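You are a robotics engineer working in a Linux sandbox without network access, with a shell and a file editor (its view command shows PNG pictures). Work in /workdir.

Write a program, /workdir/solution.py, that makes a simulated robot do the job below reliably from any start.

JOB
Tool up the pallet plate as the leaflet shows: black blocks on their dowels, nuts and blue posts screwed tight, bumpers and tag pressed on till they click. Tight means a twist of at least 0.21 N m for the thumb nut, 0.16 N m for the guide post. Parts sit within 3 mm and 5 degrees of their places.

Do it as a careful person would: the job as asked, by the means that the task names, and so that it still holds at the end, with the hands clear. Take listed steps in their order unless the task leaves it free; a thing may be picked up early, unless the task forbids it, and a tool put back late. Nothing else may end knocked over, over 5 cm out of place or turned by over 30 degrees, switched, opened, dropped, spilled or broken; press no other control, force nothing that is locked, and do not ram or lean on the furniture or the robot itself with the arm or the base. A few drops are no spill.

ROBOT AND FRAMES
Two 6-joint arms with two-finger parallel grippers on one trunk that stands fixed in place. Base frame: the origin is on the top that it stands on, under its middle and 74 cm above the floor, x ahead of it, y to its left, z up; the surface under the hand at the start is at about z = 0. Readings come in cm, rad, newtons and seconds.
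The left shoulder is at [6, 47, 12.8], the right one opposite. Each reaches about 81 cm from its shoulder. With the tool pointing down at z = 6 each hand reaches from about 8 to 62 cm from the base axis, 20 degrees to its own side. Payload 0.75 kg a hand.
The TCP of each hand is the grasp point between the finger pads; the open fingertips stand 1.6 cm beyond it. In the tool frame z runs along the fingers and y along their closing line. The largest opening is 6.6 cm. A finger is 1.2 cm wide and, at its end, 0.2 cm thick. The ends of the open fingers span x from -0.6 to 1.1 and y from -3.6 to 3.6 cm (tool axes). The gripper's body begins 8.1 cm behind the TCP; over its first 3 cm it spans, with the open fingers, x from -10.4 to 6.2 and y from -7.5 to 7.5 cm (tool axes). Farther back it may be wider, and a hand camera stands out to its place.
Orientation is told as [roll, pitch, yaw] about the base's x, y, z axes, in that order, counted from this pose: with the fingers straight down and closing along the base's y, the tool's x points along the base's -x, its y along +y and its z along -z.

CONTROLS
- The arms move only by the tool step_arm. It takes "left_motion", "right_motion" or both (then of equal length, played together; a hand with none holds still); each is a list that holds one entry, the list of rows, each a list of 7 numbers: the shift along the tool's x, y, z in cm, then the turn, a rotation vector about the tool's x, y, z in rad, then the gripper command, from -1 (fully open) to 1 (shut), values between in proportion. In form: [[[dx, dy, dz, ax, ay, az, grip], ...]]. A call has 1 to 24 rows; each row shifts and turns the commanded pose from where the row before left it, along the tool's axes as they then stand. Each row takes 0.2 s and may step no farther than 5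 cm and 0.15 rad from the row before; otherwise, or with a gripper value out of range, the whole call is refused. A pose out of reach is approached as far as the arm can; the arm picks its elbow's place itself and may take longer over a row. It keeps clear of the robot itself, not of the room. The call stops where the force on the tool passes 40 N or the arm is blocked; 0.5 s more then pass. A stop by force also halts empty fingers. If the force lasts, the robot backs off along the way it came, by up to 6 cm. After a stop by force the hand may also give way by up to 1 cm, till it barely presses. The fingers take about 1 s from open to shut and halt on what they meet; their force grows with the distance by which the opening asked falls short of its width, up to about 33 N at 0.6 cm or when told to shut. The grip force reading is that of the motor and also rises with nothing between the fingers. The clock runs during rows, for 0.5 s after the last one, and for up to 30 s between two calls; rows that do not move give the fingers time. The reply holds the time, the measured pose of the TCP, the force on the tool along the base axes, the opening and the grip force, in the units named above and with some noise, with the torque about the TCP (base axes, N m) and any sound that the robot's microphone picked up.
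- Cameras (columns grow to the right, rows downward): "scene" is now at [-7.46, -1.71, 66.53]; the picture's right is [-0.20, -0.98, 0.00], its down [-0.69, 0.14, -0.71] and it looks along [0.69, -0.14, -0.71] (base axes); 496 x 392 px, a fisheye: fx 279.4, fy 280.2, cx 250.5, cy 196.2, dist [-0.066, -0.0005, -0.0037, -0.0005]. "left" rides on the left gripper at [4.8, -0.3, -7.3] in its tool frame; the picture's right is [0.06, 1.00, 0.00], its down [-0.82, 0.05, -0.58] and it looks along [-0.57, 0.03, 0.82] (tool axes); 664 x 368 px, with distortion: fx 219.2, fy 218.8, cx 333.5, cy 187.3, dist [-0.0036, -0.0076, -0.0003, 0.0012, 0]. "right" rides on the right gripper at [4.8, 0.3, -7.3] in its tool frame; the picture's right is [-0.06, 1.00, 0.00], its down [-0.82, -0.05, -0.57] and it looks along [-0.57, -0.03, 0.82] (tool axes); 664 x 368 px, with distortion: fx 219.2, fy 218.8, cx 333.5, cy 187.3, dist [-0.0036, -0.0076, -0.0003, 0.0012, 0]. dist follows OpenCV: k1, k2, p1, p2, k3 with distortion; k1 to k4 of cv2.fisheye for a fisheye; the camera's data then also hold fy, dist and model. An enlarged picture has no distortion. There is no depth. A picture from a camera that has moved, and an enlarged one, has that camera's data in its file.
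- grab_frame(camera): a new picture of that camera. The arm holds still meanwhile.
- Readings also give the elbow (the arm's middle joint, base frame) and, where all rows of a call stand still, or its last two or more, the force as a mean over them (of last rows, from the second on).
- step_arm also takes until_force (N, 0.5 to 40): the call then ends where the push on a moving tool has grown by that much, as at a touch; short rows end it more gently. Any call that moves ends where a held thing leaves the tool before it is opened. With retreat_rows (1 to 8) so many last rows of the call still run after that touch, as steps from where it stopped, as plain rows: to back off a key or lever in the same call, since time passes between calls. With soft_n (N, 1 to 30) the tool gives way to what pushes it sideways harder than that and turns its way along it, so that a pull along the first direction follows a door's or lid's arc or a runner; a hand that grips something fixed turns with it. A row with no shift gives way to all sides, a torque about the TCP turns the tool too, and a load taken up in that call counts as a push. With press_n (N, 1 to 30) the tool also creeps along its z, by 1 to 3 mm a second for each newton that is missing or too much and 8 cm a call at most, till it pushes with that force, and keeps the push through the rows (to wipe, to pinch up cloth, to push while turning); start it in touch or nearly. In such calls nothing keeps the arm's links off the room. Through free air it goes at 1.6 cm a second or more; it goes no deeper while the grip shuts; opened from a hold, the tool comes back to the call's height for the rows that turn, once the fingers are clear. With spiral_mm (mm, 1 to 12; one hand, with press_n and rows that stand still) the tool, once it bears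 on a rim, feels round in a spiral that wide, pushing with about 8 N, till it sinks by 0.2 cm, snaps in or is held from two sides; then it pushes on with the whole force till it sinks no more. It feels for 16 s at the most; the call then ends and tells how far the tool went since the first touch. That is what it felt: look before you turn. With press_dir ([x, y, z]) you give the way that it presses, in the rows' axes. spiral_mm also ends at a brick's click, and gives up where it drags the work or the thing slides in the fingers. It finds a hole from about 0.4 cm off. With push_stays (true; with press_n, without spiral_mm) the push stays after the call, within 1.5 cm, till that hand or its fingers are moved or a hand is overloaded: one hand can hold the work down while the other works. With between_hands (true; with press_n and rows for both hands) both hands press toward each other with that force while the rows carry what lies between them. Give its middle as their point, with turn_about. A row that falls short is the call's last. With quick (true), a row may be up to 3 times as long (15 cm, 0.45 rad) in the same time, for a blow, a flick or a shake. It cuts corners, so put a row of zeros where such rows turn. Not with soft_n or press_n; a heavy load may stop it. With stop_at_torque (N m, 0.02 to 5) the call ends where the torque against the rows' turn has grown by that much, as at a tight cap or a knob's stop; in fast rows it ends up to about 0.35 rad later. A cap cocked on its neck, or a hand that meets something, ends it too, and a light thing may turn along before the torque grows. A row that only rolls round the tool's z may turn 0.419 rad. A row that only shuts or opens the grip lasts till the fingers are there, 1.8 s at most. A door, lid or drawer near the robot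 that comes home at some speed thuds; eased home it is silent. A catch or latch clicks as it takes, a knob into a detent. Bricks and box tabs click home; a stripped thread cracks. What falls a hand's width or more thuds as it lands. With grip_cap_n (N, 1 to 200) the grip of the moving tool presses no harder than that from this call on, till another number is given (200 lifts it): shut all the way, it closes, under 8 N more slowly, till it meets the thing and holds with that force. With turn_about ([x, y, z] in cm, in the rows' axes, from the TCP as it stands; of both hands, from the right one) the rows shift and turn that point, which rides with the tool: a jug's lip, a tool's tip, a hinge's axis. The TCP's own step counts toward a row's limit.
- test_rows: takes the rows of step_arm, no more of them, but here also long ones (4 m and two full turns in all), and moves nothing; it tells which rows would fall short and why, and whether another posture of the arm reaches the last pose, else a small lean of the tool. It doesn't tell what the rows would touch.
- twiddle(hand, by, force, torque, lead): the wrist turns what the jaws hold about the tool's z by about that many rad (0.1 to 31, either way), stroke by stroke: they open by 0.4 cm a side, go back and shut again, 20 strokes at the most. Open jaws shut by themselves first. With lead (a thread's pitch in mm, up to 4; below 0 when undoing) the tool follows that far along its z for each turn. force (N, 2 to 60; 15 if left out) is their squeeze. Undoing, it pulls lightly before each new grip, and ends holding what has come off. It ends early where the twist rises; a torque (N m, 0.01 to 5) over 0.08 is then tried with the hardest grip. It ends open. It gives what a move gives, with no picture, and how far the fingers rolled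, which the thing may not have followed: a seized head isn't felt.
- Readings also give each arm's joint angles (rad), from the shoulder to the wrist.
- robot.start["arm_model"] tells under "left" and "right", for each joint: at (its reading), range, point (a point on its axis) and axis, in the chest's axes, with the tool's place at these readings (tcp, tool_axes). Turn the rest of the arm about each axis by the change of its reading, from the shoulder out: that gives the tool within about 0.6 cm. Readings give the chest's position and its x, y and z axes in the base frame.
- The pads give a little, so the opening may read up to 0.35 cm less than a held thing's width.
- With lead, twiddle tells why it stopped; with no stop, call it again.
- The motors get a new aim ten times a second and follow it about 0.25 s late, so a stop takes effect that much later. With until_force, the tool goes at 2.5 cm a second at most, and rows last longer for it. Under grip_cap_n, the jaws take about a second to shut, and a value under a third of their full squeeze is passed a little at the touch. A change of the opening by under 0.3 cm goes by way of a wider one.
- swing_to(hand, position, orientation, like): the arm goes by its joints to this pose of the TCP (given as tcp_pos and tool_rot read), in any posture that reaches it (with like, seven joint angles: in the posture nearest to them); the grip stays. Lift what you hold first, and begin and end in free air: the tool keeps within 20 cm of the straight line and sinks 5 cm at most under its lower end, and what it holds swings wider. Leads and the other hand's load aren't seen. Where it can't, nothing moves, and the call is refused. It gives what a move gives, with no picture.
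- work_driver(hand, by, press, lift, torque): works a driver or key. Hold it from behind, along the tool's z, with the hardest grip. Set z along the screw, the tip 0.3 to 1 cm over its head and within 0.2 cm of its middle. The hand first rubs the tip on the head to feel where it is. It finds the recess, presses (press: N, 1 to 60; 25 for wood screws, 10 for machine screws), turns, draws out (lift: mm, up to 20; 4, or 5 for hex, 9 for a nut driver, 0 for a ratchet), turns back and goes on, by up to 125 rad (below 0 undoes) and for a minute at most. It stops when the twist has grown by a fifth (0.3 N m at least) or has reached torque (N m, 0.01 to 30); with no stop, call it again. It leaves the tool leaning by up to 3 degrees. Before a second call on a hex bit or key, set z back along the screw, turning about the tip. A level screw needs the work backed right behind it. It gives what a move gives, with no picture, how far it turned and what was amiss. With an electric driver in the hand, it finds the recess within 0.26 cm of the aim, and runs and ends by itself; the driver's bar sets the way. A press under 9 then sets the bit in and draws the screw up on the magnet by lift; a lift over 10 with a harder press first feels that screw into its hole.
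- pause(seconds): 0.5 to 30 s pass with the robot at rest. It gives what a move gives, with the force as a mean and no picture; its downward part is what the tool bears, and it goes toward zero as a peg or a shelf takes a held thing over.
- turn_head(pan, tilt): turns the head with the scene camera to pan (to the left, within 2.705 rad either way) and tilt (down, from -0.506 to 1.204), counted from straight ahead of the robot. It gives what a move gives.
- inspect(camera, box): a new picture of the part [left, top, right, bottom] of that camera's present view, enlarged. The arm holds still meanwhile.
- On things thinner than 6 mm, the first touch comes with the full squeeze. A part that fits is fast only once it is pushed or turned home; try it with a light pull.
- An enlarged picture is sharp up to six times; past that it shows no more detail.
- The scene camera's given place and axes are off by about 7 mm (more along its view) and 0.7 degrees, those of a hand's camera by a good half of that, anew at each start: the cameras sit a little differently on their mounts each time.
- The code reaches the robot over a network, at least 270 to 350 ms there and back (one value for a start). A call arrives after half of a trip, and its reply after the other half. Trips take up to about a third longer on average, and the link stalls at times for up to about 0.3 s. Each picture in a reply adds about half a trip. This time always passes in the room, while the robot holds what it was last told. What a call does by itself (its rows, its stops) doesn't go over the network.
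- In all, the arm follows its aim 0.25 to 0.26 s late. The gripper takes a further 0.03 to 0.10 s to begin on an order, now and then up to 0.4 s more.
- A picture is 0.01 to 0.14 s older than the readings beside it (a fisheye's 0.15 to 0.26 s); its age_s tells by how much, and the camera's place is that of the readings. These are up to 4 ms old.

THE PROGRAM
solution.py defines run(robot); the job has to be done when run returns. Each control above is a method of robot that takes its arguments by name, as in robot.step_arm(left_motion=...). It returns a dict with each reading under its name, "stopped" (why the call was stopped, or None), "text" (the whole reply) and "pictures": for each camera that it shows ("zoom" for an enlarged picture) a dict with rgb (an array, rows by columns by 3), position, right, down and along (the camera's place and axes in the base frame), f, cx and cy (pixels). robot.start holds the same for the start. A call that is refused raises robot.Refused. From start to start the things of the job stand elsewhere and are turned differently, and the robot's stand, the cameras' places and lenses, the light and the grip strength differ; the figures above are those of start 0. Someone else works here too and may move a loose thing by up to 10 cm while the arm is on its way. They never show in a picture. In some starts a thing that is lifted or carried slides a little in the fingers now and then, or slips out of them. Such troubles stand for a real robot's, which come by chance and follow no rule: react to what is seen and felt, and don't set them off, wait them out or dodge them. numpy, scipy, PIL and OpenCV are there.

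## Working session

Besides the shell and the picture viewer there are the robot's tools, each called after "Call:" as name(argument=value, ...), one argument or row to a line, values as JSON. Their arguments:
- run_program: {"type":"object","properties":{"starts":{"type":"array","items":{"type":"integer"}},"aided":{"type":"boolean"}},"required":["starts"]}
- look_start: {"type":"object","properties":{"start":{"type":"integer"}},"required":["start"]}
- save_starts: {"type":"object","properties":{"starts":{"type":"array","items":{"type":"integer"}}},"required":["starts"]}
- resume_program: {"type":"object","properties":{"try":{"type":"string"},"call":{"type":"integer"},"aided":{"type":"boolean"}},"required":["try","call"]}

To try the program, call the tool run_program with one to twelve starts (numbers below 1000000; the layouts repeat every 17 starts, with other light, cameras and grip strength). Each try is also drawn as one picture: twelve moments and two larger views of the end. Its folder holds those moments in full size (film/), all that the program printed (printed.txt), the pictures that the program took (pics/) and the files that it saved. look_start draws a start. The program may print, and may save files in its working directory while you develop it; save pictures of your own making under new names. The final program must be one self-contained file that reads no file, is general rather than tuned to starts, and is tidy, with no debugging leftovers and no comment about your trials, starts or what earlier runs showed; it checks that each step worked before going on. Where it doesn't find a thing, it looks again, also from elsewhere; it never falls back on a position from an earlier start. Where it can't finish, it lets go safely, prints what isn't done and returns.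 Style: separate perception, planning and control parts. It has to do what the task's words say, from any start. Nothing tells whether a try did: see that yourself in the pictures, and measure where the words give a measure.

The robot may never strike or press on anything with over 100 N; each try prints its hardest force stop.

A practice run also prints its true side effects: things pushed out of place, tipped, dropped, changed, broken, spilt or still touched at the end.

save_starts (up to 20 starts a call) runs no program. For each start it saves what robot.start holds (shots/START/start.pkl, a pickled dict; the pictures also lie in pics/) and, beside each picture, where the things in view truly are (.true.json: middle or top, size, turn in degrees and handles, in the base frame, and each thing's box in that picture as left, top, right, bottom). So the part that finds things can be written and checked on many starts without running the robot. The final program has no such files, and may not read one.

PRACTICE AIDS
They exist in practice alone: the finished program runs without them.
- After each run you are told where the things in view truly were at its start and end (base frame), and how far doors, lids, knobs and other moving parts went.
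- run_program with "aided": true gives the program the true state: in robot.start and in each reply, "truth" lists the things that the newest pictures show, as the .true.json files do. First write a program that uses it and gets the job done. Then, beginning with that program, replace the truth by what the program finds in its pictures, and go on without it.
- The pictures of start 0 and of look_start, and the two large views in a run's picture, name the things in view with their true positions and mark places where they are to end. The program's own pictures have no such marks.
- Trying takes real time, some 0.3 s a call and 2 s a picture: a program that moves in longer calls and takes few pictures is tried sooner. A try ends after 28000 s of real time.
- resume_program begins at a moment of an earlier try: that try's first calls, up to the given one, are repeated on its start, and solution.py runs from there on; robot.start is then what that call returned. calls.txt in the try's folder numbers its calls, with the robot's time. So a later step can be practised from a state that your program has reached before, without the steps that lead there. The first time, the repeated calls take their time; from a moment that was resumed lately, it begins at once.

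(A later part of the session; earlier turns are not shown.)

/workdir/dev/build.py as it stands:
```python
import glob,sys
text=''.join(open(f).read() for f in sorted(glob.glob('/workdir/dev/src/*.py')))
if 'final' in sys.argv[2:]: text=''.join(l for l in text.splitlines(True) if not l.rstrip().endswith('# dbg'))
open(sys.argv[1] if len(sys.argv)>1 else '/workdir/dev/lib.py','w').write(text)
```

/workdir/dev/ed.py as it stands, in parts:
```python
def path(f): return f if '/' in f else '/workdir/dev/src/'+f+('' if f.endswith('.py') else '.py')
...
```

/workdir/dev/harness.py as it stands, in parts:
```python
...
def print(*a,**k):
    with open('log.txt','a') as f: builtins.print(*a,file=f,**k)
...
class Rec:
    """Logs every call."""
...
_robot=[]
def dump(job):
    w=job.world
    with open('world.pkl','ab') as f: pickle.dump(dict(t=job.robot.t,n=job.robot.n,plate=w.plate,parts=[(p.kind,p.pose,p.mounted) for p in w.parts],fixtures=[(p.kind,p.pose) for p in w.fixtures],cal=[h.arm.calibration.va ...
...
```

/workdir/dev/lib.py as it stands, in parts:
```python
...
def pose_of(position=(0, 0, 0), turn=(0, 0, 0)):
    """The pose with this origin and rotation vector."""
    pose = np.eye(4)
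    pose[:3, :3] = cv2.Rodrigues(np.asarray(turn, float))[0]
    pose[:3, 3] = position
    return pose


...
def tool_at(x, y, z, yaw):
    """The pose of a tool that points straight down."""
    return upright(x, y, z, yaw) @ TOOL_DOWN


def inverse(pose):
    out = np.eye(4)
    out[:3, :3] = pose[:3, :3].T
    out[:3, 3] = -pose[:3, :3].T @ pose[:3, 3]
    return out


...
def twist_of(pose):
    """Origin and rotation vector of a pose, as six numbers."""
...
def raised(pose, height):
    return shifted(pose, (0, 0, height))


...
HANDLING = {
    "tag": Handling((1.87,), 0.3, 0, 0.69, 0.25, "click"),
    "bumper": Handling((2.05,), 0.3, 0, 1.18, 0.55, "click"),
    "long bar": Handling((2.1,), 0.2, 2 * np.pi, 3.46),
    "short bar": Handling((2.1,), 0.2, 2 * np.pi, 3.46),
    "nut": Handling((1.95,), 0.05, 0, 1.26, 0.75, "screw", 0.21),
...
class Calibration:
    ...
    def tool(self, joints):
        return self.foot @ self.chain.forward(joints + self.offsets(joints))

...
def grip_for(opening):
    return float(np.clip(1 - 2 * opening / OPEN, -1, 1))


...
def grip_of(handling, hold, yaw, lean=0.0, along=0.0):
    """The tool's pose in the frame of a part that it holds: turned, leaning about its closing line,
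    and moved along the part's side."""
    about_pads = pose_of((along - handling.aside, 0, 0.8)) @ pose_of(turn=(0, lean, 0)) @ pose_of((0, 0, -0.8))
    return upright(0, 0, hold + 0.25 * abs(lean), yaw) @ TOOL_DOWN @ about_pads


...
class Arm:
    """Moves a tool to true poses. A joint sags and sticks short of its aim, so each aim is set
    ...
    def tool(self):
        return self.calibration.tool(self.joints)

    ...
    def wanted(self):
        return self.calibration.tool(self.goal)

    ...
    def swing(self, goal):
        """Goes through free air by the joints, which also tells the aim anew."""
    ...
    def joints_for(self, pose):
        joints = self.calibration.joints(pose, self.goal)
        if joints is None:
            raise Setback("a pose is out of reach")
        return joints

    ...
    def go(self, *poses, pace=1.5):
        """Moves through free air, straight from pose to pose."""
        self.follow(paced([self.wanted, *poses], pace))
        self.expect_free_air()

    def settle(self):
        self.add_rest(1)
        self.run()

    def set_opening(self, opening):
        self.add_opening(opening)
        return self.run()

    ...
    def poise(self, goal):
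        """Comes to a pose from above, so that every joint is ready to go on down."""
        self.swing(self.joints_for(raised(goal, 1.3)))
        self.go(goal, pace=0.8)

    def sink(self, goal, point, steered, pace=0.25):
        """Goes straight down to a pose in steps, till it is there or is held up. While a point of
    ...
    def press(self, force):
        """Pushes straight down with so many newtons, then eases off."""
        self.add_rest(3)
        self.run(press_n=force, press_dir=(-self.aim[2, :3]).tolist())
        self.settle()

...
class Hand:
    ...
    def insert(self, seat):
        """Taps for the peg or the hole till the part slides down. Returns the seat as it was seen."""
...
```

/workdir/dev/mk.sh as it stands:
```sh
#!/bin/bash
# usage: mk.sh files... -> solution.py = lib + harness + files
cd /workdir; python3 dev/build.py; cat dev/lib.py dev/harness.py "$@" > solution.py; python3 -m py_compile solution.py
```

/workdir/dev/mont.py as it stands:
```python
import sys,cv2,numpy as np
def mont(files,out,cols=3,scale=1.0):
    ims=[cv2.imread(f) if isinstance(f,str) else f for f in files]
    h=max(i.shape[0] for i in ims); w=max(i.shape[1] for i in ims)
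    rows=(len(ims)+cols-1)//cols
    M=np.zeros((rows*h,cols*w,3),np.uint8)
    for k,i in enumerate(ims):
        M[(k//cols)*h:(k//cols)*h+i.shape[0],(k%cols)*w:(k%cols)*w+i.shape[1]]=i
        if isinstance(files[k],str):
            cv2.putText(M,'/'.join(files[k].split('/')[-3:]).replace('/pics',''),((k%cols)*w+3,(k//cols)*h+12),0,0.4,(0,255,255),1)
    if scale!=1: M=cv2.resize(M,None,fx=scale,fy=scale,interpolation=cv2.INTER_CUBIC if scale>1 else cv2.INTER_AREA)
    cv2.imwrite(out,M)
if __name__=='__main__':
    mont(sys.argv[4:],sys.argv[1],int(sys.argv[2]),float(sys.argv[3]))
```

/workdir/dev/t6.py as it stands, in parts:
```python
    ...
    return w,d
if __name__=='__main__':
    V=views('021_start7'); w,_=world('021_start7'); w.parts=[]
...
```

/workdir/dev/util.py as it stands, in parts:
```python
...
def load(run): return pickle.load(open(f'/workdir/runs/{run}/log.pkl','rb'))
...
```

```bash
cd /workdir; cat > dev/e14.py <<'EOF'
def run(robot):
    robot=Rec(robot,False); _robot.append(robot); a=Arm(robot,'right'); a.swing(a.joints_for(tool_at(26,-14,12,0.6))); out=[]
    bearing=1.05
    for lean in np.linspace(-0.9,0.9,13):
        for yaw in np.arange(-165,180,15):
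            g=grip_of(HANDLING['bumper'],2.05,np.radians(yaw),lean)
            def P(r): return pose_of((6,-47,0),(0,0,bearing))@pose_of((r,0,0))@g
            poses=[a.aim,P(26),P(18)]+[P(r) for r in np.arange(14.5,9.2,-0.25)]
            rows=[[*map(float,twist_of(inverse(p)@q)),grip_for(3.2)] for p,q in zip(poses,poses[1:])]
            r=robot.test_rows(right_motion=[rows])
            out.append((lean,yaw,r['text']))
    pickle.dump(out,open('out.pkl','wb'))
    a.set_opening(0)
    a.swing(a.joints_for(tool_at(34,-3,12,0.6)))
    for k,(x,y) in enumerate(((34,-1),(24,-1),(22,-8))):
        top=tool_at(x,y,2.8,0.6)
        a.swing(a.joints_for(raised(top,8))); a.poise(raised(top,2.0)); a.sink(raised(top,-2),np.array([0,0,1.6]),9)
        a.press(20); print('pressed',a.tool[:3,3],a.reply['right_contact_force'])
        a.swing(a.joints); print('swung',a.tool[:3,3],a.reply['right_contact_force'],a.reply['stopped'],a.reply['t'])
        a.settle(); print('rest',a.tool[:3,3],a.reply['right_contact_force'],a.reply['t'])
        a.go(raised(a.wanted,4)); print('up',a.tool[:3,3]-a.wanted[:3,3],a.reply['right_contact_force'])
EOF
dev/mk.sh dev/e14.py
```

```text
(no output)
```

Call:
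run_program(
  starts=[51],
  aided=true,
)

```text
start 51: the program ran to its end; ended at 159 s after 348 calls; force stops 0; side effects: none; picture: runs/024_start51/film.png
truly, at the start (base frame, cm): long nest bar middle [11.1, -3.2, 1.1], turned -165.0 degrees; locating pin middle [11.9, 34.6, 2.2], turned 131.0 degrees; low stop block middle [19.8, -51.9, 1.8], turned 21.0 degrees; short nest bar middle [24.2, 27.8, 1.1], turned -94.0 degrees; locating pin middle [50.7, 19.7, 2.2], turned -44.0 degrees; low stop block middle [29.0, -49.3, 1.8], turned -167.0 degrees; tall rest block middle [14.8, -19.4, 4.8], turned 83.0 degrees; thumb nut middle [13.6, 21.6, 0.8], turned 3.0 degrees; thumb nut middle [32.7, 37.8, 0.8], turned 32.0 degrees; guide post middle [37.5, -30.4, 7.7], turned -90.0 degrees; guide post middle [37.5, -37.6, 7.7], turned -90.0 degrees; corner bumper middle [26.0, -36.5, 1.0], turned 146.0 degrees; corner bumper middle [20.8, -28.0, 1.0], turned -56.0 degrees; corner bumper middle [29.4, -27.1, 1.0], turned -55.0 degrees; corner bumper middle [52.7, -32.0, 1.0], turned 134.0 degrees; data tag middle [41.1, 36.3, 0.6], turned 96.0 degrees
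truly, at the end (base frame, cm): long nest bar middle [11.1, -3.2, 1.1], turned -165.0 degrees; locating pin middle [11.9, 34.6, 2.2], turned 131.0 degrees; low stop block middle [19.8, -51.9, 1.8], turned 21.0 degrees; short nest bar middle [24.2, 27.8, 1.1], turned -94.0 degrees; locating pin middle [50.7, 19.7, 2.2], turned -44.0 degrees; low stop block middle [29.0, -49.3, 1.8], turned -167.0 degrees; tall rest block middle [14.8, -19.4, 4.8], turned 83.0 degrees; thumb nut middle [13.6, 21.6, 0.8], turned 3.0 degrees; thumb nut middle [32.7, 37.8, 0.8], turned 32.0 degrees; guide post middle [37.5, -30.4, 7.7], turned -90.0 degrees; guide post middle [37.5, -37.6, 7.7], turned -90.0 degrees; corner bumper middle [26.0, -36.5, 1.0], turned 146.0 degrees; corner bumper middle [20.8, -28.0, 1.0], turned -56.0 degrees; corner bumper middle [29.4, -27.1, 1.0], turned -55.0 degrees; corner bumper middle [52.7, -32.0, 1.0], turned 134.0 degrees; data tag middle [41.1, 36.3, 0.6], turned 96.0 degrees
```

```bash
cd /workdir; cat runs/024_start51/log.txt | cut -c1-200; cat > dev/t9.py <<'EOF'
import sys,re; sys.path.insert(0,'dev')
from util import *
out=pickle.load(open('runs/024_start51/out.pkl','rb'))
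rs=np.r_[26,18,np.arange(14.5,9.2,-0.25)]
M={}
for lean,yaw,t in out:
    m=re.search(r'fall short: row (\d+)',t)
    r=9.25 if not m else rs[max(int(m[1])-2,0)]
    why='' if not m else ('b' if 'body' in t else 'j')
    M[round(lean,2),yaw]=(r,why)
leans=sorted({k[0] for k in M})
if __name__=='__main__':
  print('yaw  '+''.join('%7.2f'%l for l in leans))
  for yaw in np.arange(-165,180,15): print('%4d '%yaw+''.join('%6.2f%s'%(M[l,yaw][0],M[l,yaw][1] or ' ') for l in leans))
  print({re.sub(r'[\d.]+','',t.split('(')[-1])[:70] for _,_,t in out})
EOF
python3 dev/t9.py
```

```text
      sink [-1.   0.1 30.3] [-0.3  1.  27. ] [-0.   1.5 24.5] [ 0.5  1.8 21.1] [ 0.5  1.7 20.8] F 11.3 t 116.3
pressed [34.04 -0.84  2.88] [-0.1, -0.5, 20.2]
swung [34.04 -0.84  2.9 ] [-2.3, -2.6, -0.6] None 119.9
rest [34.04 -0.88  2.91] [-0.4, -1.7, 0.4] 121.0
up [-0.08 -0.12 -0.45] [-1.9, -0.6, -6.0]
   REFUSED swing_to it found no way there; nothing moved
      sink [-2.7  1.5 30.6] [-2.8  1.1 25.3] [-2.5  1.5 23. ] [-2.5  1.4 20.9] [-2.5  1.4 20.8] F 12.2 t 134.5
pressed [23.75 -0.87  2.88] [-2.2, -3.7, 22.1]
swung [23.75 -0.87  2.9 ] [0.0, -1.2, 0.4] None 138.3
rest [23.75 -0.87  2.9 ] [0.5, 0.2, -1.0] 139.3
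up [-0.08 -0.07 -0.42] [-0.7, -0.6, -6.3]
      sink [-0.2 -0.  29.4] [-0.   0.4 26.4] [ 0.2  0.6 23.4] [-0.3 -0.4 20.6] [-0.3 -0.4 20.5] F 15.1 t 152.7
pressed [21.97 -8.04  2.85] [-1.9, -3.9, 24.6]
swung [21.96 -8.07  2.87] [-0.2, -4.7, -2.1] None 156.2
rest [21.99 -8.06  2.87] [0.9, 0.9, 0.8] 157.2
up [-0.04 -0.18 -0.16] [-0.4, -0.1, -5.8]
yaw    -0.90  -0.75  -0.60  -0.45  -0.30  -0.15  -0.00   0.15   0.30   0.45   0.60   0.75   0.90
-165  12.25j 10.75b 11.00b 11.25b 12.00b 13.00b 18.00b 26.00b 26.00b 26.00b 26.00b 26.00b 26.00b
-150  11.50b 12.00b 12.00b 12.50b 13.25b 14.25b 18.00b 18.00b 26.00b 26.00b 26.00b 26.00b 26.00b
-135  12.50b 12.75b 13.25b 13.75b 14.50b 18.00b 18.00b 18.00b 26.00b 26.00b 26.00b 26.00b 26.00b
-120  13.50b 13.75b 14.25b 14.50b 18.00b 18.00b 18.00b 18.00b 26.00b 26.00b 26.00b 26.00b 26.00b
-105  14.50b 18.00b 18.00b 18.00b 18.00b 18.00b 18.00b 18.00b 18.00b 26.00b 26.00b 26.00b 26.00b
 -90  18.00b 18.00b 18.00b 18.00b 18.00b 18.00b 18.00b 18.00b 18.00b 18.00b 18.00b 18.00b 18.00b
 -75  26.00b 26.00b 26.00b 18.00b 18.00b 18.00b 18.00b 18.00b 18.00b 18.00b 18.00b 18.00b 18.00b
 -60  26.00b 26.00b 26.00b 26.00b 26.00b 18.00b 18.00b 18.00b 18.00b 18.00b 18.00b 18.00b 18.00b
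 -45  26.00b 26.00b 26.00b 26.00b 26.00b 18.00b 18.00b 18.00b 18.00b 18.00b 14.25b 14.00b 13.50b
 -30  26.00b 26.00b 26.00b 26.00b 18.00b 18.00b 18.00b 18.00b 14.25b 13.25b 13.00b 12.75b 12.50b
 -15  26.00b 26.00b 26.00b 26.00b 26.00b 18.00b 18.00b 13.75b 12.50b 12.25b 12.00b 11.75b 11.50b
   0  26.00j 26.00j 26.00b 26.00b 26.00b 18.00b 13.25b 12.50b 11.50b 11.25b 11.00b 10.75b 10.75b
  15  26.00b 26.00b 26.00b 26.00b 26.00b 18.00b 13.25b 12.25b 11.50b 11.00b 10.75b 10.50b 10.25b
  30  26.00b 26.00b 26.00b 26.00b 26.00b 18.00b 18.00b 13.75b 13.00b 12.00b 11.75b 11.50b 11.25b
  45  26.00b 26.00b 26.00b 26.00b 18.00b 18.00b 18.00b 18.00b 14.25b 13.50b 12.75b 12.50b 12.25b
  60  26.00b 26.00b 26.00b 26.00b 26.00b 18.00b 18.00b 18.00b 18.00b 14.50b 14.00b 13.50b 13.25b
  75  26.00b 26.00b 26.00b 26.00b 18.00b 18.00b 18.00b 18.00b 18.00b 18.00b 18.00b 18.00b 14.50b
  90  18.00b 26.00b 18.00b 18.00b 18.00b 18.00b 18.00b 18.00b 18.00b 18.00b 18.00b 18.00b 18.00b
 105  18.00b 18.00b 18.00b 18.00b 18.00b 18.00b 18.00b 18.00b 18.00b 26.00b 26.00b 26.00b 26.00b
 120  18.00b 18.00b 18.00b 18.00b 18.00b 18.00b 18.00b 18.00b 18.00b 26.00b 26.00b 26.00b 26.00b
 135  14.00b 14.25b 14.50b 18.00b 18.00b 18.00b 18.00b 18.00b 26.00b 26.00b 26.00b 26.00b 26.00b
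 150  13.00b 13.25b 13.50b 13.75b 18.00b 18.00b 18.00b 18.00b 26.00b 26.00b 26.00b 26.00b 26.00b
 165  26.00j 26.00j 26.00j 26.00j 26.00j 26.00j 26.00j 26.00j 26.00j 26.00j 26.00j 26.00j 26.00b
{' is at the shoulder); short by  cm and  rad; no clear posture reaches ', "row : the arm can't take that pose from this posture; short by  cm and", "row : the arm would meet the robot's body; short by  cm and  rad; no c"}
```

```bash
cd /workdir; wc -l dev/src/*.py; cat dev/src/00_head.py dev/src/10_geometry.py dev/src/20_shapes.py
```

```text
    21 dev/src/00_head.py
   263 dev/src/10_geometry.py
   116 dev/src/20_shapes.py
   163 dev/src/25_world.py
   235 dev/src/30_edges.py
    95 dev/src/40_find.py
   132 dev/src/42_survey.py
    58 dev/src/50_kin.py
    62 dev/src/52_calib.py
   338 dev/src/55_plan.py
   241 dev/src/70_arm.py
    47 dev/src/75_calibrate.py
   330 dev/src/80_hand.py
   226 dev/src/90_job.py
  2327 total
"""Tools up the pallet plate as its leaflet shows.

Lengths are in cm and angles in rad; a pose is a 4 x 4 matrix. The file has five parts:
geometry, the shapes of the things, perception, planning and control, and the job on top of them.
"""
import itertools
import re
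from contextlib import suppress
from dataclasses import dataclass, field
from functools import cache, cached_property, partial

import cv2
import numpy as np
from scipy.optimize import least_squares
from scipy.spatial.transform import Rotation

cv2.setNumThreads(1)


class Setback(Exception):
    """A step did not work out; it may be tried anew."""


# ======================================================================================
# Geometry
# ======================================================================================

TOOL_DOWN = np.diag([-1.0, 1.0, -1.0, 1.0])
COMPASS = np.array([(np.cos(angle), np.sin(angle)) for angle in np.linspace(0, 2 * np.pi, 181) + 0.01])


def pose_of(position=(0, 0, 0), turn=(0, 0, 0)):
    """The pose with this origin and rotation vector."""
    pose = np.eye(4)
    pose[:3, :3] = cv2.Rodrigues(np.asarray(turn, float))[0]
    pose[:3, 3] = position
    return pose


def upright(x, y, z=0.0, yaw=0.0):
    return pose_of((x, y, z), (0, 0, yaw))


def tool_at(x, y, z, yaw):
    """The pose of a tool that points straight down."""
    return upright(x, y, z, yaw) @ TOOL_DOWN


def inverse(pose):
    out = np.eye(4)
    out[:3, :3] = pose[:3, :3].T
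    out[:3, 3] = -pose[:3, :3].T @ pose[:3, 3]
    return out


def apply(pose, points):
    return np.asarray(points, float) @ pose[:3, :3].T + pose[:3, 3]


def twist_of(pose):
    """Origin and rotation vector of a pose, as six numbers."""
    axis = np.array([pose[2, 1] - pose[1, 2], pose[0, 2] - pose[2, 0], pose[1, 0] - pose[0, 1]]) / 2
    sine = np.sqrt(axis @ axis) + 1e-15
    angle = np.arctan2(sine, (np.trace(pose) - 2) / 2)
    turn = axis * angle / sine if angle < 3 else Rotation.from_matrix(pose[:3, :3]).as_rotvec()
    return np.concatenate([pose[:3, 3], turn])


def from_twist(twist):
    return pose_of(twist[:3], twist[3:])


def shifted(pose, shift):
    """The pose moved along the axes of the frame that it is given in."""
    return pose_of(shift) @ pose


def raised(pose, height):
    return shifted(pose, (0, 0, height))


def yaw_of(pose):
    return np.arctan2(pose[1, 0], pose[0, 0])


def tilt_of(pose):
    return np.arccos(np.clip(pose[2, 2], -1, 1))


def wrap(angle, period=2 * np.pi):
    return (angle + period / 2) % period - period / 2


def cross(first, second):
    return first[..., [1, 2, 0]] * second[..., [2, 0, 1]] - first[..., [2, 0, 1]] * second[..., [1, 2, 0]]


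def unit(vectors):
    return vectors / np.maximum(np.linalg.norm(vectors, axis=-1, keepdims=True), 1e-9)


def ranked(options):
    """Pairs of worth and choice, the best first."""
    return sorted(options, key=lambda option: -option[0])


def best_of(options):
    return max(options, key=lambda option: option[0], default=None)


class Solid:
    """A convex body: a rectangle (half sides `core`) widened by the radius that `profile` gives
    for each height. With no core it is a body of revolution. Its contour always shows as an edge;
    `creases` numbers the profile's points whose rings show inside the contour too."""

    def __init__(self, profile, core=(0.0, 0.0), at=(0.0, 0.0), creases=()):
        self.profile = np.array(profile, float)
        self.core = np.array(core, float)
        self.at = np.array(at, float)
        self.creases = creases
        radius, height = self.profile.T
        slopes = unit(np.c_[np.diff(height), -np.diff(radius)])
        self.faces = np.vstack([[0, -1], slopes, [0, 1]])
        self.middle = np.r_[self.at, (height[0] + height[-1]) / 2]
        self.reach = np.hypot(np.hypot(*self.core) + radius.max(), (height[-1] - height[0]) / 2)
        angles = np.arange(16) * np.pi / 8
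        ways = np.c_[np.cos(angles), np.sin(angles)]
        planes = [[0, 0, -1, -height[0]], [0, 0, 1, height[-1]]]
        for (r, z), (out, up) in zip(self.profile, slopes):
            offset = out * (np.abs(ways) @ self.core + ways @ self.at + r) + up * z
            planes += np.c_[out * ways, np.full(16, up), offset].tolist()
        self.planes = np.array(planes)

    def ring(self, radius, spacing):
        """Points around the body at one radius, with their outward directions."""
        count = int(np.clip(np.pi * radius / 2 / spacing, 2, 12))
        points, ways = [], []
        for quarter in range(4):
            angles = (quarter + (np.arange(count) + 0.5) / count) * np.pi / 2
            way = np.c_[np.cos(angles), np.sin(angles)]
            points.append(np.sign(way) * self.core + radius * way)
            ways.append(way)
            out = np.round([np.cos(quarter * np.pi / 2), np.sin(quarter * np.pi / 2)])
            side = np.array([-out[1], out[0]])
            half = np.abs(side) @ self.core
            steps = min(int(2 * half / spacing), 40)
            along = ((np.arange(steps) + 0.5) / max(steps, 1) * 2 - 1) * half
            points.append(out * (self.core + radius) + along[:, None] * side)
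            ways.append(np.tile(out, (steps, 1)))
        return np.vstack(points) + self.at, np.vstack(ways)

    @cache
    def rings(self, spacing):
        """The points of all rings, their directions, the normals below and above them, and which are creases."""
        columns = []
        for index, (radius, height) in enumerate(self.profile):
            flat, ways = self.ring(radius, spacing)
            ones = np.ones(len(flat))
            normals = [np.c_[out * ways, up * ones] for out, up in self.faces[index:index + 2]]
            columns.append((np.c_[flat, height * ones], np.c_[-ways[:, 1], ways[:, 0], 0 * ones],
                            *normals, ones * (index in self.creases) > 0))
        return [np.concatenate(column) for column in zip(*columns)]

    def outline(self, eye, spacing):
        """Points on the edges that an eye sees, with the edges' directions."""
        spacing = 1.15 ** round(np.log(spacing) / np.log(1.15))
        ring, tangent, below, above, crease = self.rings(spacing)
        below, above = (np.sum((eye - ring) * normal, axis=1) > 0 for normal in (below, above))
        seen = np.where(crease, below | above, below ^ above)
        points, tangents = [ring[seen]], [tangent[seen]]
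        corners = np.sign(COMPASS) * self.core + self.at
        for low, high, (out, up) in zip(self.profile, self.profile[1:], self.faces[1:]):
            if steps := min(int(np.hypot(*(high - low)) / spacing), 30):
                facing = out * (np.sum((eye[:2] - corners) * COMPASS, axis=1) - low[0]) + up * (eye[2] - low[1])
                for k in np.flatnonzero(facing[1:] * facing[:-1] < 0):
                    start, end = (np.append(corners[k] + r * COMPASS[k], z) for r, z in (low, high))
                    points.append(start + ((np.arange(steps) + 0.5) / steps)[:, None] * (end - start))
                    tangents.append(np.tile(unit(end - start), (steps, 1)))
        return np.concatenate(points), np.concatenate(tangents)

    def hides(self, eye, points, margin):
        """Which points lie behind the body, grown by the margin."""
        hidden = np.zeros(len(points), bool)
        rays = points - eye
        share = np.clip(rays @ (self.middle - eye) / np.sum(rays * rays, axis=1), 0, 1)
        near = np.linalg.norm(eye + share[:, None] * rays - self.middle, axis=1) < self.reach + margin + 0.1
        if near.any():
            room = self.planes[:, 3] + margin - self.planes[:, :3] @ eye
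            rate = rays[near] @ self.planes[:, :3].T
            limit = room / np.where(np.abs(rate) < 1e-9, 1e-9, rate)
            enter = np.where(rate < 0, limit, 0).max(axis=1)
            leave = np.where(rate >= 0, limit, 1).min(axis=1)
            hidden[near] = enter < np.minimum(leave, 1)
        return hidden

    def distance(self, points):
        """About how far points lie outside the body."""
        flat = np.maximum(np.abs(points[:, :2] - self.at) - self.core, 0)
        side = np.linalg.norm(flat, axis=1) - self.profile[:, 0].max()
        end = np.abs(points[:, 2] - self.middle[2]) - (self.profile[-1, 1] - self.middle[2])
        return np.hypot(np.maximum(side, 0), np.maximum(end, 0)) + np.minimum(np.maximum(side, end), 0)

    def corners(self):
        rings = [np.c_[flat, np.full(len(flat), z)]
                 for r, z in self.profile for flat in [self.ring(r, max(r / 3, self.core.max() / 2))[0]]]
        return np.vstack(rings)


class Shape:
    """Convex solids, and flat marks on top of them such as the rims of holes."""

    def __init__(self, solids, marks=()):
        self.solids = list(solids)
        self.marks = list(marks)
        self.hull = np.vstack([solid.corners() for solid in self.solids or self.marks])
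        self.height = self.hull[:, 2].max()
        self.radius = np.linalg.norm(self.hull[:, :2], axis=1).max()
        self.middle = (self.hull.min(axis=0) + self.hull.max(axis=0)) / 2

    @cached_property
    def cloud(self):
        """Points all over the surface; of those close together, the highest."""
        spacing = max(0.7, self.radius / 10, self.height / 14)
        axes = [np.linspace(low, high, int((high - low) / spacing) + 2)
                for low, high in zip(self.hull.min(axis=0), self.hull.max(axis=0))]
        grid = np.stack(np.meshgrid(*axes), axis=-1).reshape(-1, 3)
        depth = self.distance(grid)
        points = np.vstack([self.hull[np.argsort(-self.hull[:, 2])], grid[(depth < 0.05) & (depth > -spacing / 2)]])
        return points[np.unique(np.round(points / spacing / 0.7), axis=0, return_index=True)[1]]

    def outline(self, eye, focal, pixels):
        """Visible edge points about so many pixels apart, their directions, and their owners."""
        points, tangents, owners = [], [], []
        for index, piece in enumerate(self.solids + self.marks):
            spacing = pixels * np.linalg.norm(eye - piece.middle) / focal
            if index >= len(self.solids) and eye[2] < piece.middle[2]:
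                continue
            piece_points, piece_tangents = piece.outline(eye, spacing)
            points.append(piece_points)
            tangents.append(piece_tangents)
            owners.append(np.full(len(piece_points), index))
        points, tangents, owners = np.vstack(points), np.vstack(tangents), np.concatenate(owners)
        seen = np.ones(len(points), bool)
        for index, solid in enumerate(self.solids):
            seen[owners != index] &= ~solid.hides(eye, points[owners != index], -0.02)
        return points[seen], tangents[seen], owners[seen]

    def hides(self, eye, points, margin):
        return np.any([solid.hides(eye, points, margin) for solid in self.solids], axis=0)

    def distance(self, points):
        return np.min([solid.distance(points) for solid in self.solids], axis=0)


class Group:
    """Shapes that stand fixed to one another, each with its pose."""

    def __init__(self, members):
        self.members = members

    def outline(self, eye, focal, pixels):
        points, tangents, owners = [], [], []
        for index, (shape, pose) in enumerate(self.members):
            own_points, own_tangents, _ = shape.outline(apply(inverse(pose), eye), focal, pixels)
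            own_points = apply(pose, own_points)
            seen = ~hidden(eye, own_points, self.members[:index] + self.members[index + 1:])
            points.append(own_points[seen])
            tangents.append(own_tangents[seen] @ pose[:3, :3].T)
            owners.append(np.full(seen.sum(), index))
        return np.vstack(points), np.vstack(tangents), np.concatenate(owners)


def hidden(eye, points, shapes, margin=0.03):
    """Which points lie behind any of these shapes, each given with its pose."""
    covered = np.zeros(len(points), bool)
    for shape, pose in shapes:
        back = inverse(pose)
        covered |= shape.hides(apply(back, eye), apply(back, points), margin)
    return covered


def mark(x, y, z, radius, core=(0, 0)):
    """A flat outline on a top face."""
    return Solid([(radius, z - 1e-3), (radius, z)], core, (x, y))


# ======================================================================================
# The things of the job. A part's origin is the middle of its foot; the plate's is the middle of
# its top face, with its label toward -x.
# ======================================================================================

def box(length, width, height, rounding, **more):
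    return Solid([(rounding, 0), (rounding, height)], (length / 2 - rounding, width / 2 - rounding), **more)


def capped(radius, height, bevel_width, bevel_height):
    profile = [(radius, 0), (radius, height - bevel_height), (radius - bevel_width, height)]
    return Shape([Solid(profile, creases=[1, 2])])


def peg(x, y, radius, height, tip, taper):
    return Solid([(radius, 0), (radius, height - taper), (tip, height)], at=(x, y))


def stud(x, y, height):
    return Solid([(0.4, 0), (0.4, height - 0.08), (0.32, height)], at=(x, y), creases=[2])


def nest_bar(length, dowel_hole, pin_hole):
    holes = [mark(0, 0, 2.2, 0.46), mark(dowel_hole, 0, 2.2, 0.33), mark(-pin_hole, 0, 2.2, 0.43)]
    return Shape([box(length, 4.4, 2.2, 0.5, creases=[1])], holes)


PLATE_TOP, HOLDER_TOP = 1.2, 0.8
CORNERS = [(x, y) for y in (17.51, -17.51) for x in (8.45, -8.45)]
TAG_PEG = (-7.945, 0.26)
LONG_STUD, SHORT_STUD = (0, 12.27), (0, 4.8)
POST_STUDS = [(3.32, -3.56), (-3.32, -3.56)]
LOW_BLOCKS = [(7.636, -10.595), (-7.636, -10.595)]
TALL_BLOCK = (0, -12.6)

PLATE = Shape(
    [peg(x, y, 0.4, 1.18, 0.28, 0.34) for x, y in CORNERS]
    + [peg(*TAG_PEG, 0.4, 0.69, 0.28, 0.29), stud(*LONG_STUD, 3.46), stud(*SHORT_STUD, 3.46)]
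    + [peg(5.05, 12.27, 0.305, 1.39, 0.2, 0.25), peg(-4.02, 4.8, 0.305, 1.39, 0.2, 0.25)]
    + [stud(x, y, 1.35) for x, y in POST_STUDS]
    + [peg(x, y + side * 1.305, 0.305, 1.02, 0.2, 0.24) for x, y in LOW_BLOCKS for side in (1, -1)]
    + [peg(side * 1.91, TALL_BLOCK[1], 0.305, 1.02, 0.2, 0.24) for side in (1, -1)],
    [mark(0, 17.35, 0.05, 0.51), mark(0, -17.35, 0.05, 0.51), mark(-8.965, 10.035, 0.01, 0.02, (0.695, 3.515))])

# The leaflet's sheet in the frame of its stand, and the frames that are printed on it.
SHEET = pose_of((0, 0, 0.7), (0, -np.pi / 3, 0)) @ pose_of((14.85, 0, 0))
LEAFLET_PANELS = [(-1.25, 0, (4.3, 20.1)), (3.1, 0, (8.65, 10.05)), (-10.3, -9.9, (3.4, 6.4))]

SHAPES = {
    "tag": capped(1.5, 1.2, 0.15, 0.15),
    "bumper": capped(1.0, 2.0, 0.3, 0.38),
    "long bar": nest_bar(14.8, 5.05, 5.55),
    "short bar": nest_bar(11.6, 4.02, 4.4),
    "nut": Shape([Solid([(1.38, 0.55), (1.38, 1.34), (1.26, 1.5)], creases=[2])], [mark(0, 0, 1.5, 0.49)]),
    "pin": Shape([Solid([(0.28, 0), (0.4, 0.13), (0.4, 1.57)]),
                  Solid([(0.75, 1.57), (0.75, 2.56), (0.67, 2.64)], creases=[2]),
                  Solid([(0.4, 2.64), (0.4, 3.88), (0.18, 4.4)], creases=[2])]),
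    "low block": Shape([box(4.8, 2.4, 3.6, 0.3)], [mark(side * 1.31, 0, 3.6, 0.33) for side in (1, -1)]),
    "tall block": Shape([Solid([(0.4, 0), (0.4, 8.68), (0.2, 9.35), (-0.2, 9.6)], (3.2, 1.4))],
                        [mark(side * 1.91, 0, 9.6, 0.66) for side in (1, -1)]),
    "post": capped(1.5, 13.7, 0.2, 0.2),
    "post holder": Shape([box(4.4, 12, HOLDER_TOP, 0.2)]),
    "pin holder": Shape([box(3.6, 9, 2.4, 0.2)]),
    "plate": Shape([box(20, 38, PLATE_TOP, 0.3)] + [
        Solid(piece.profile + (0, PLATE_TOP), at=piece.at) for piece in PLATE.solids]),
    "leaflet": Shape([Solid([(0.05, -0.3), (0.05, 0)], (14.8, 20.95))],
                     [mark(x, y, 0, 0.02, core) for x, y, core in LEAFLET_PANELS]),
    "leaflet stand": Shape([box(19.6, 42, 0.7, 0.1, at=(9.6, 0))]),
    "snag": capped(1.5, 2.0, 0.1, 0.1),
    "stock": Shape([box(9, 13.5, 12, 0.2)]),
    "back wall": Shape([box(2, 60, 50, 0.1, at=(0, y)) for y in (-30, 30)]),
    "fence": Shape([box(90, 2, 50, 0.1)]),
    "arm foot": Shape([Solid([(10.6, 0), (10.6, 0.8)]), Solid([(7.3, 0), (7.3, 8)]), Solid([(5.5, 0), (5.5, 17)]),
                       box(12, 10, 8, 1, at=(-12, 0))]),
    "trunk": Shape([Solid([(5.4, 0), (5.4, 5)]), box(7.8, 7.8, 12, 1)]
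                   + [Solid([(3.3, z), (3.3, z + 8)], at=(3 - 0.36 * z, 0)) for z in (12, 20, 28, 36)]),
}

# The bench's corners, and what is fixed on and around it, counted from the bolted plate.
BENCH = np.array([(-36, -60), (44, 60)])
FURNITURE = {"plate": (0, 0), "post holder": (7.95, -29), "pin holder": (9.45, 31), "stock": (36.4, 47.6),
             "back wall": (44, 0), "fence": (0, 67)}


OPEN = 6.6


class Fingers:
    """The two fingers at an opening, in the tool's frame."""

    FRONT, REAR, BACK = (0.87, 0.02, 1.6), (-0.12, 0.02, 1.6), (0.87, 0.2, 1.6)
    BACK_UP, REAR_UP = (1.415, 1.25, -1.0), (-0.825, 0.15, -1.0)
    WEDGE = [FRONT, REAR, BACK, (-0.13, 0.19, 1.6), (2.1, 2.4, -3.5), (-2.4, 0.4, -5.8), (-2.4, 2.6, -5.8),
             (2.0, 0.3, -5.8), (2.1, 2.6, -5.8)]
    KNUCKLE = [(x, y, z) for x, z in ((2.1, -3.6), (2.85, -4.6), (2.6, -5.8), (2.2, -7.1), (-2.2, -6.0))
               for y in (0.5, 2.7)]

    def __init__(self, opening):
        self.opening = opening

    def sides(self, points):
        return [(np.array(points) + (0, self.opening / 2, 0)) * (1, side, 1) for side in (1, -1)]

    def outline(self, eye, focal, pixels):
        """The edges of the tips that stand out against the background for the hand's camera."""
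        points, tangents = [], []
        for line in ((self.FRONT, self.REAR), (self.BACK, self.BACK_UP), (self.REAR, self.REAR_UP)):
            for start, end in self.sides(line):
                points.append(start + np.linspace(0.08, 0.92, 25)[:, None] * (end - start))
                tangents.append(np.tile(unit(end - start), (25, 1)))
        return np.vstack(points), np.vstack(tangents), np.zeros(150, int)

    def pieces(self):
        return self.sides(self.WEDGE) + self.sides(self.KNUCKLE)
```

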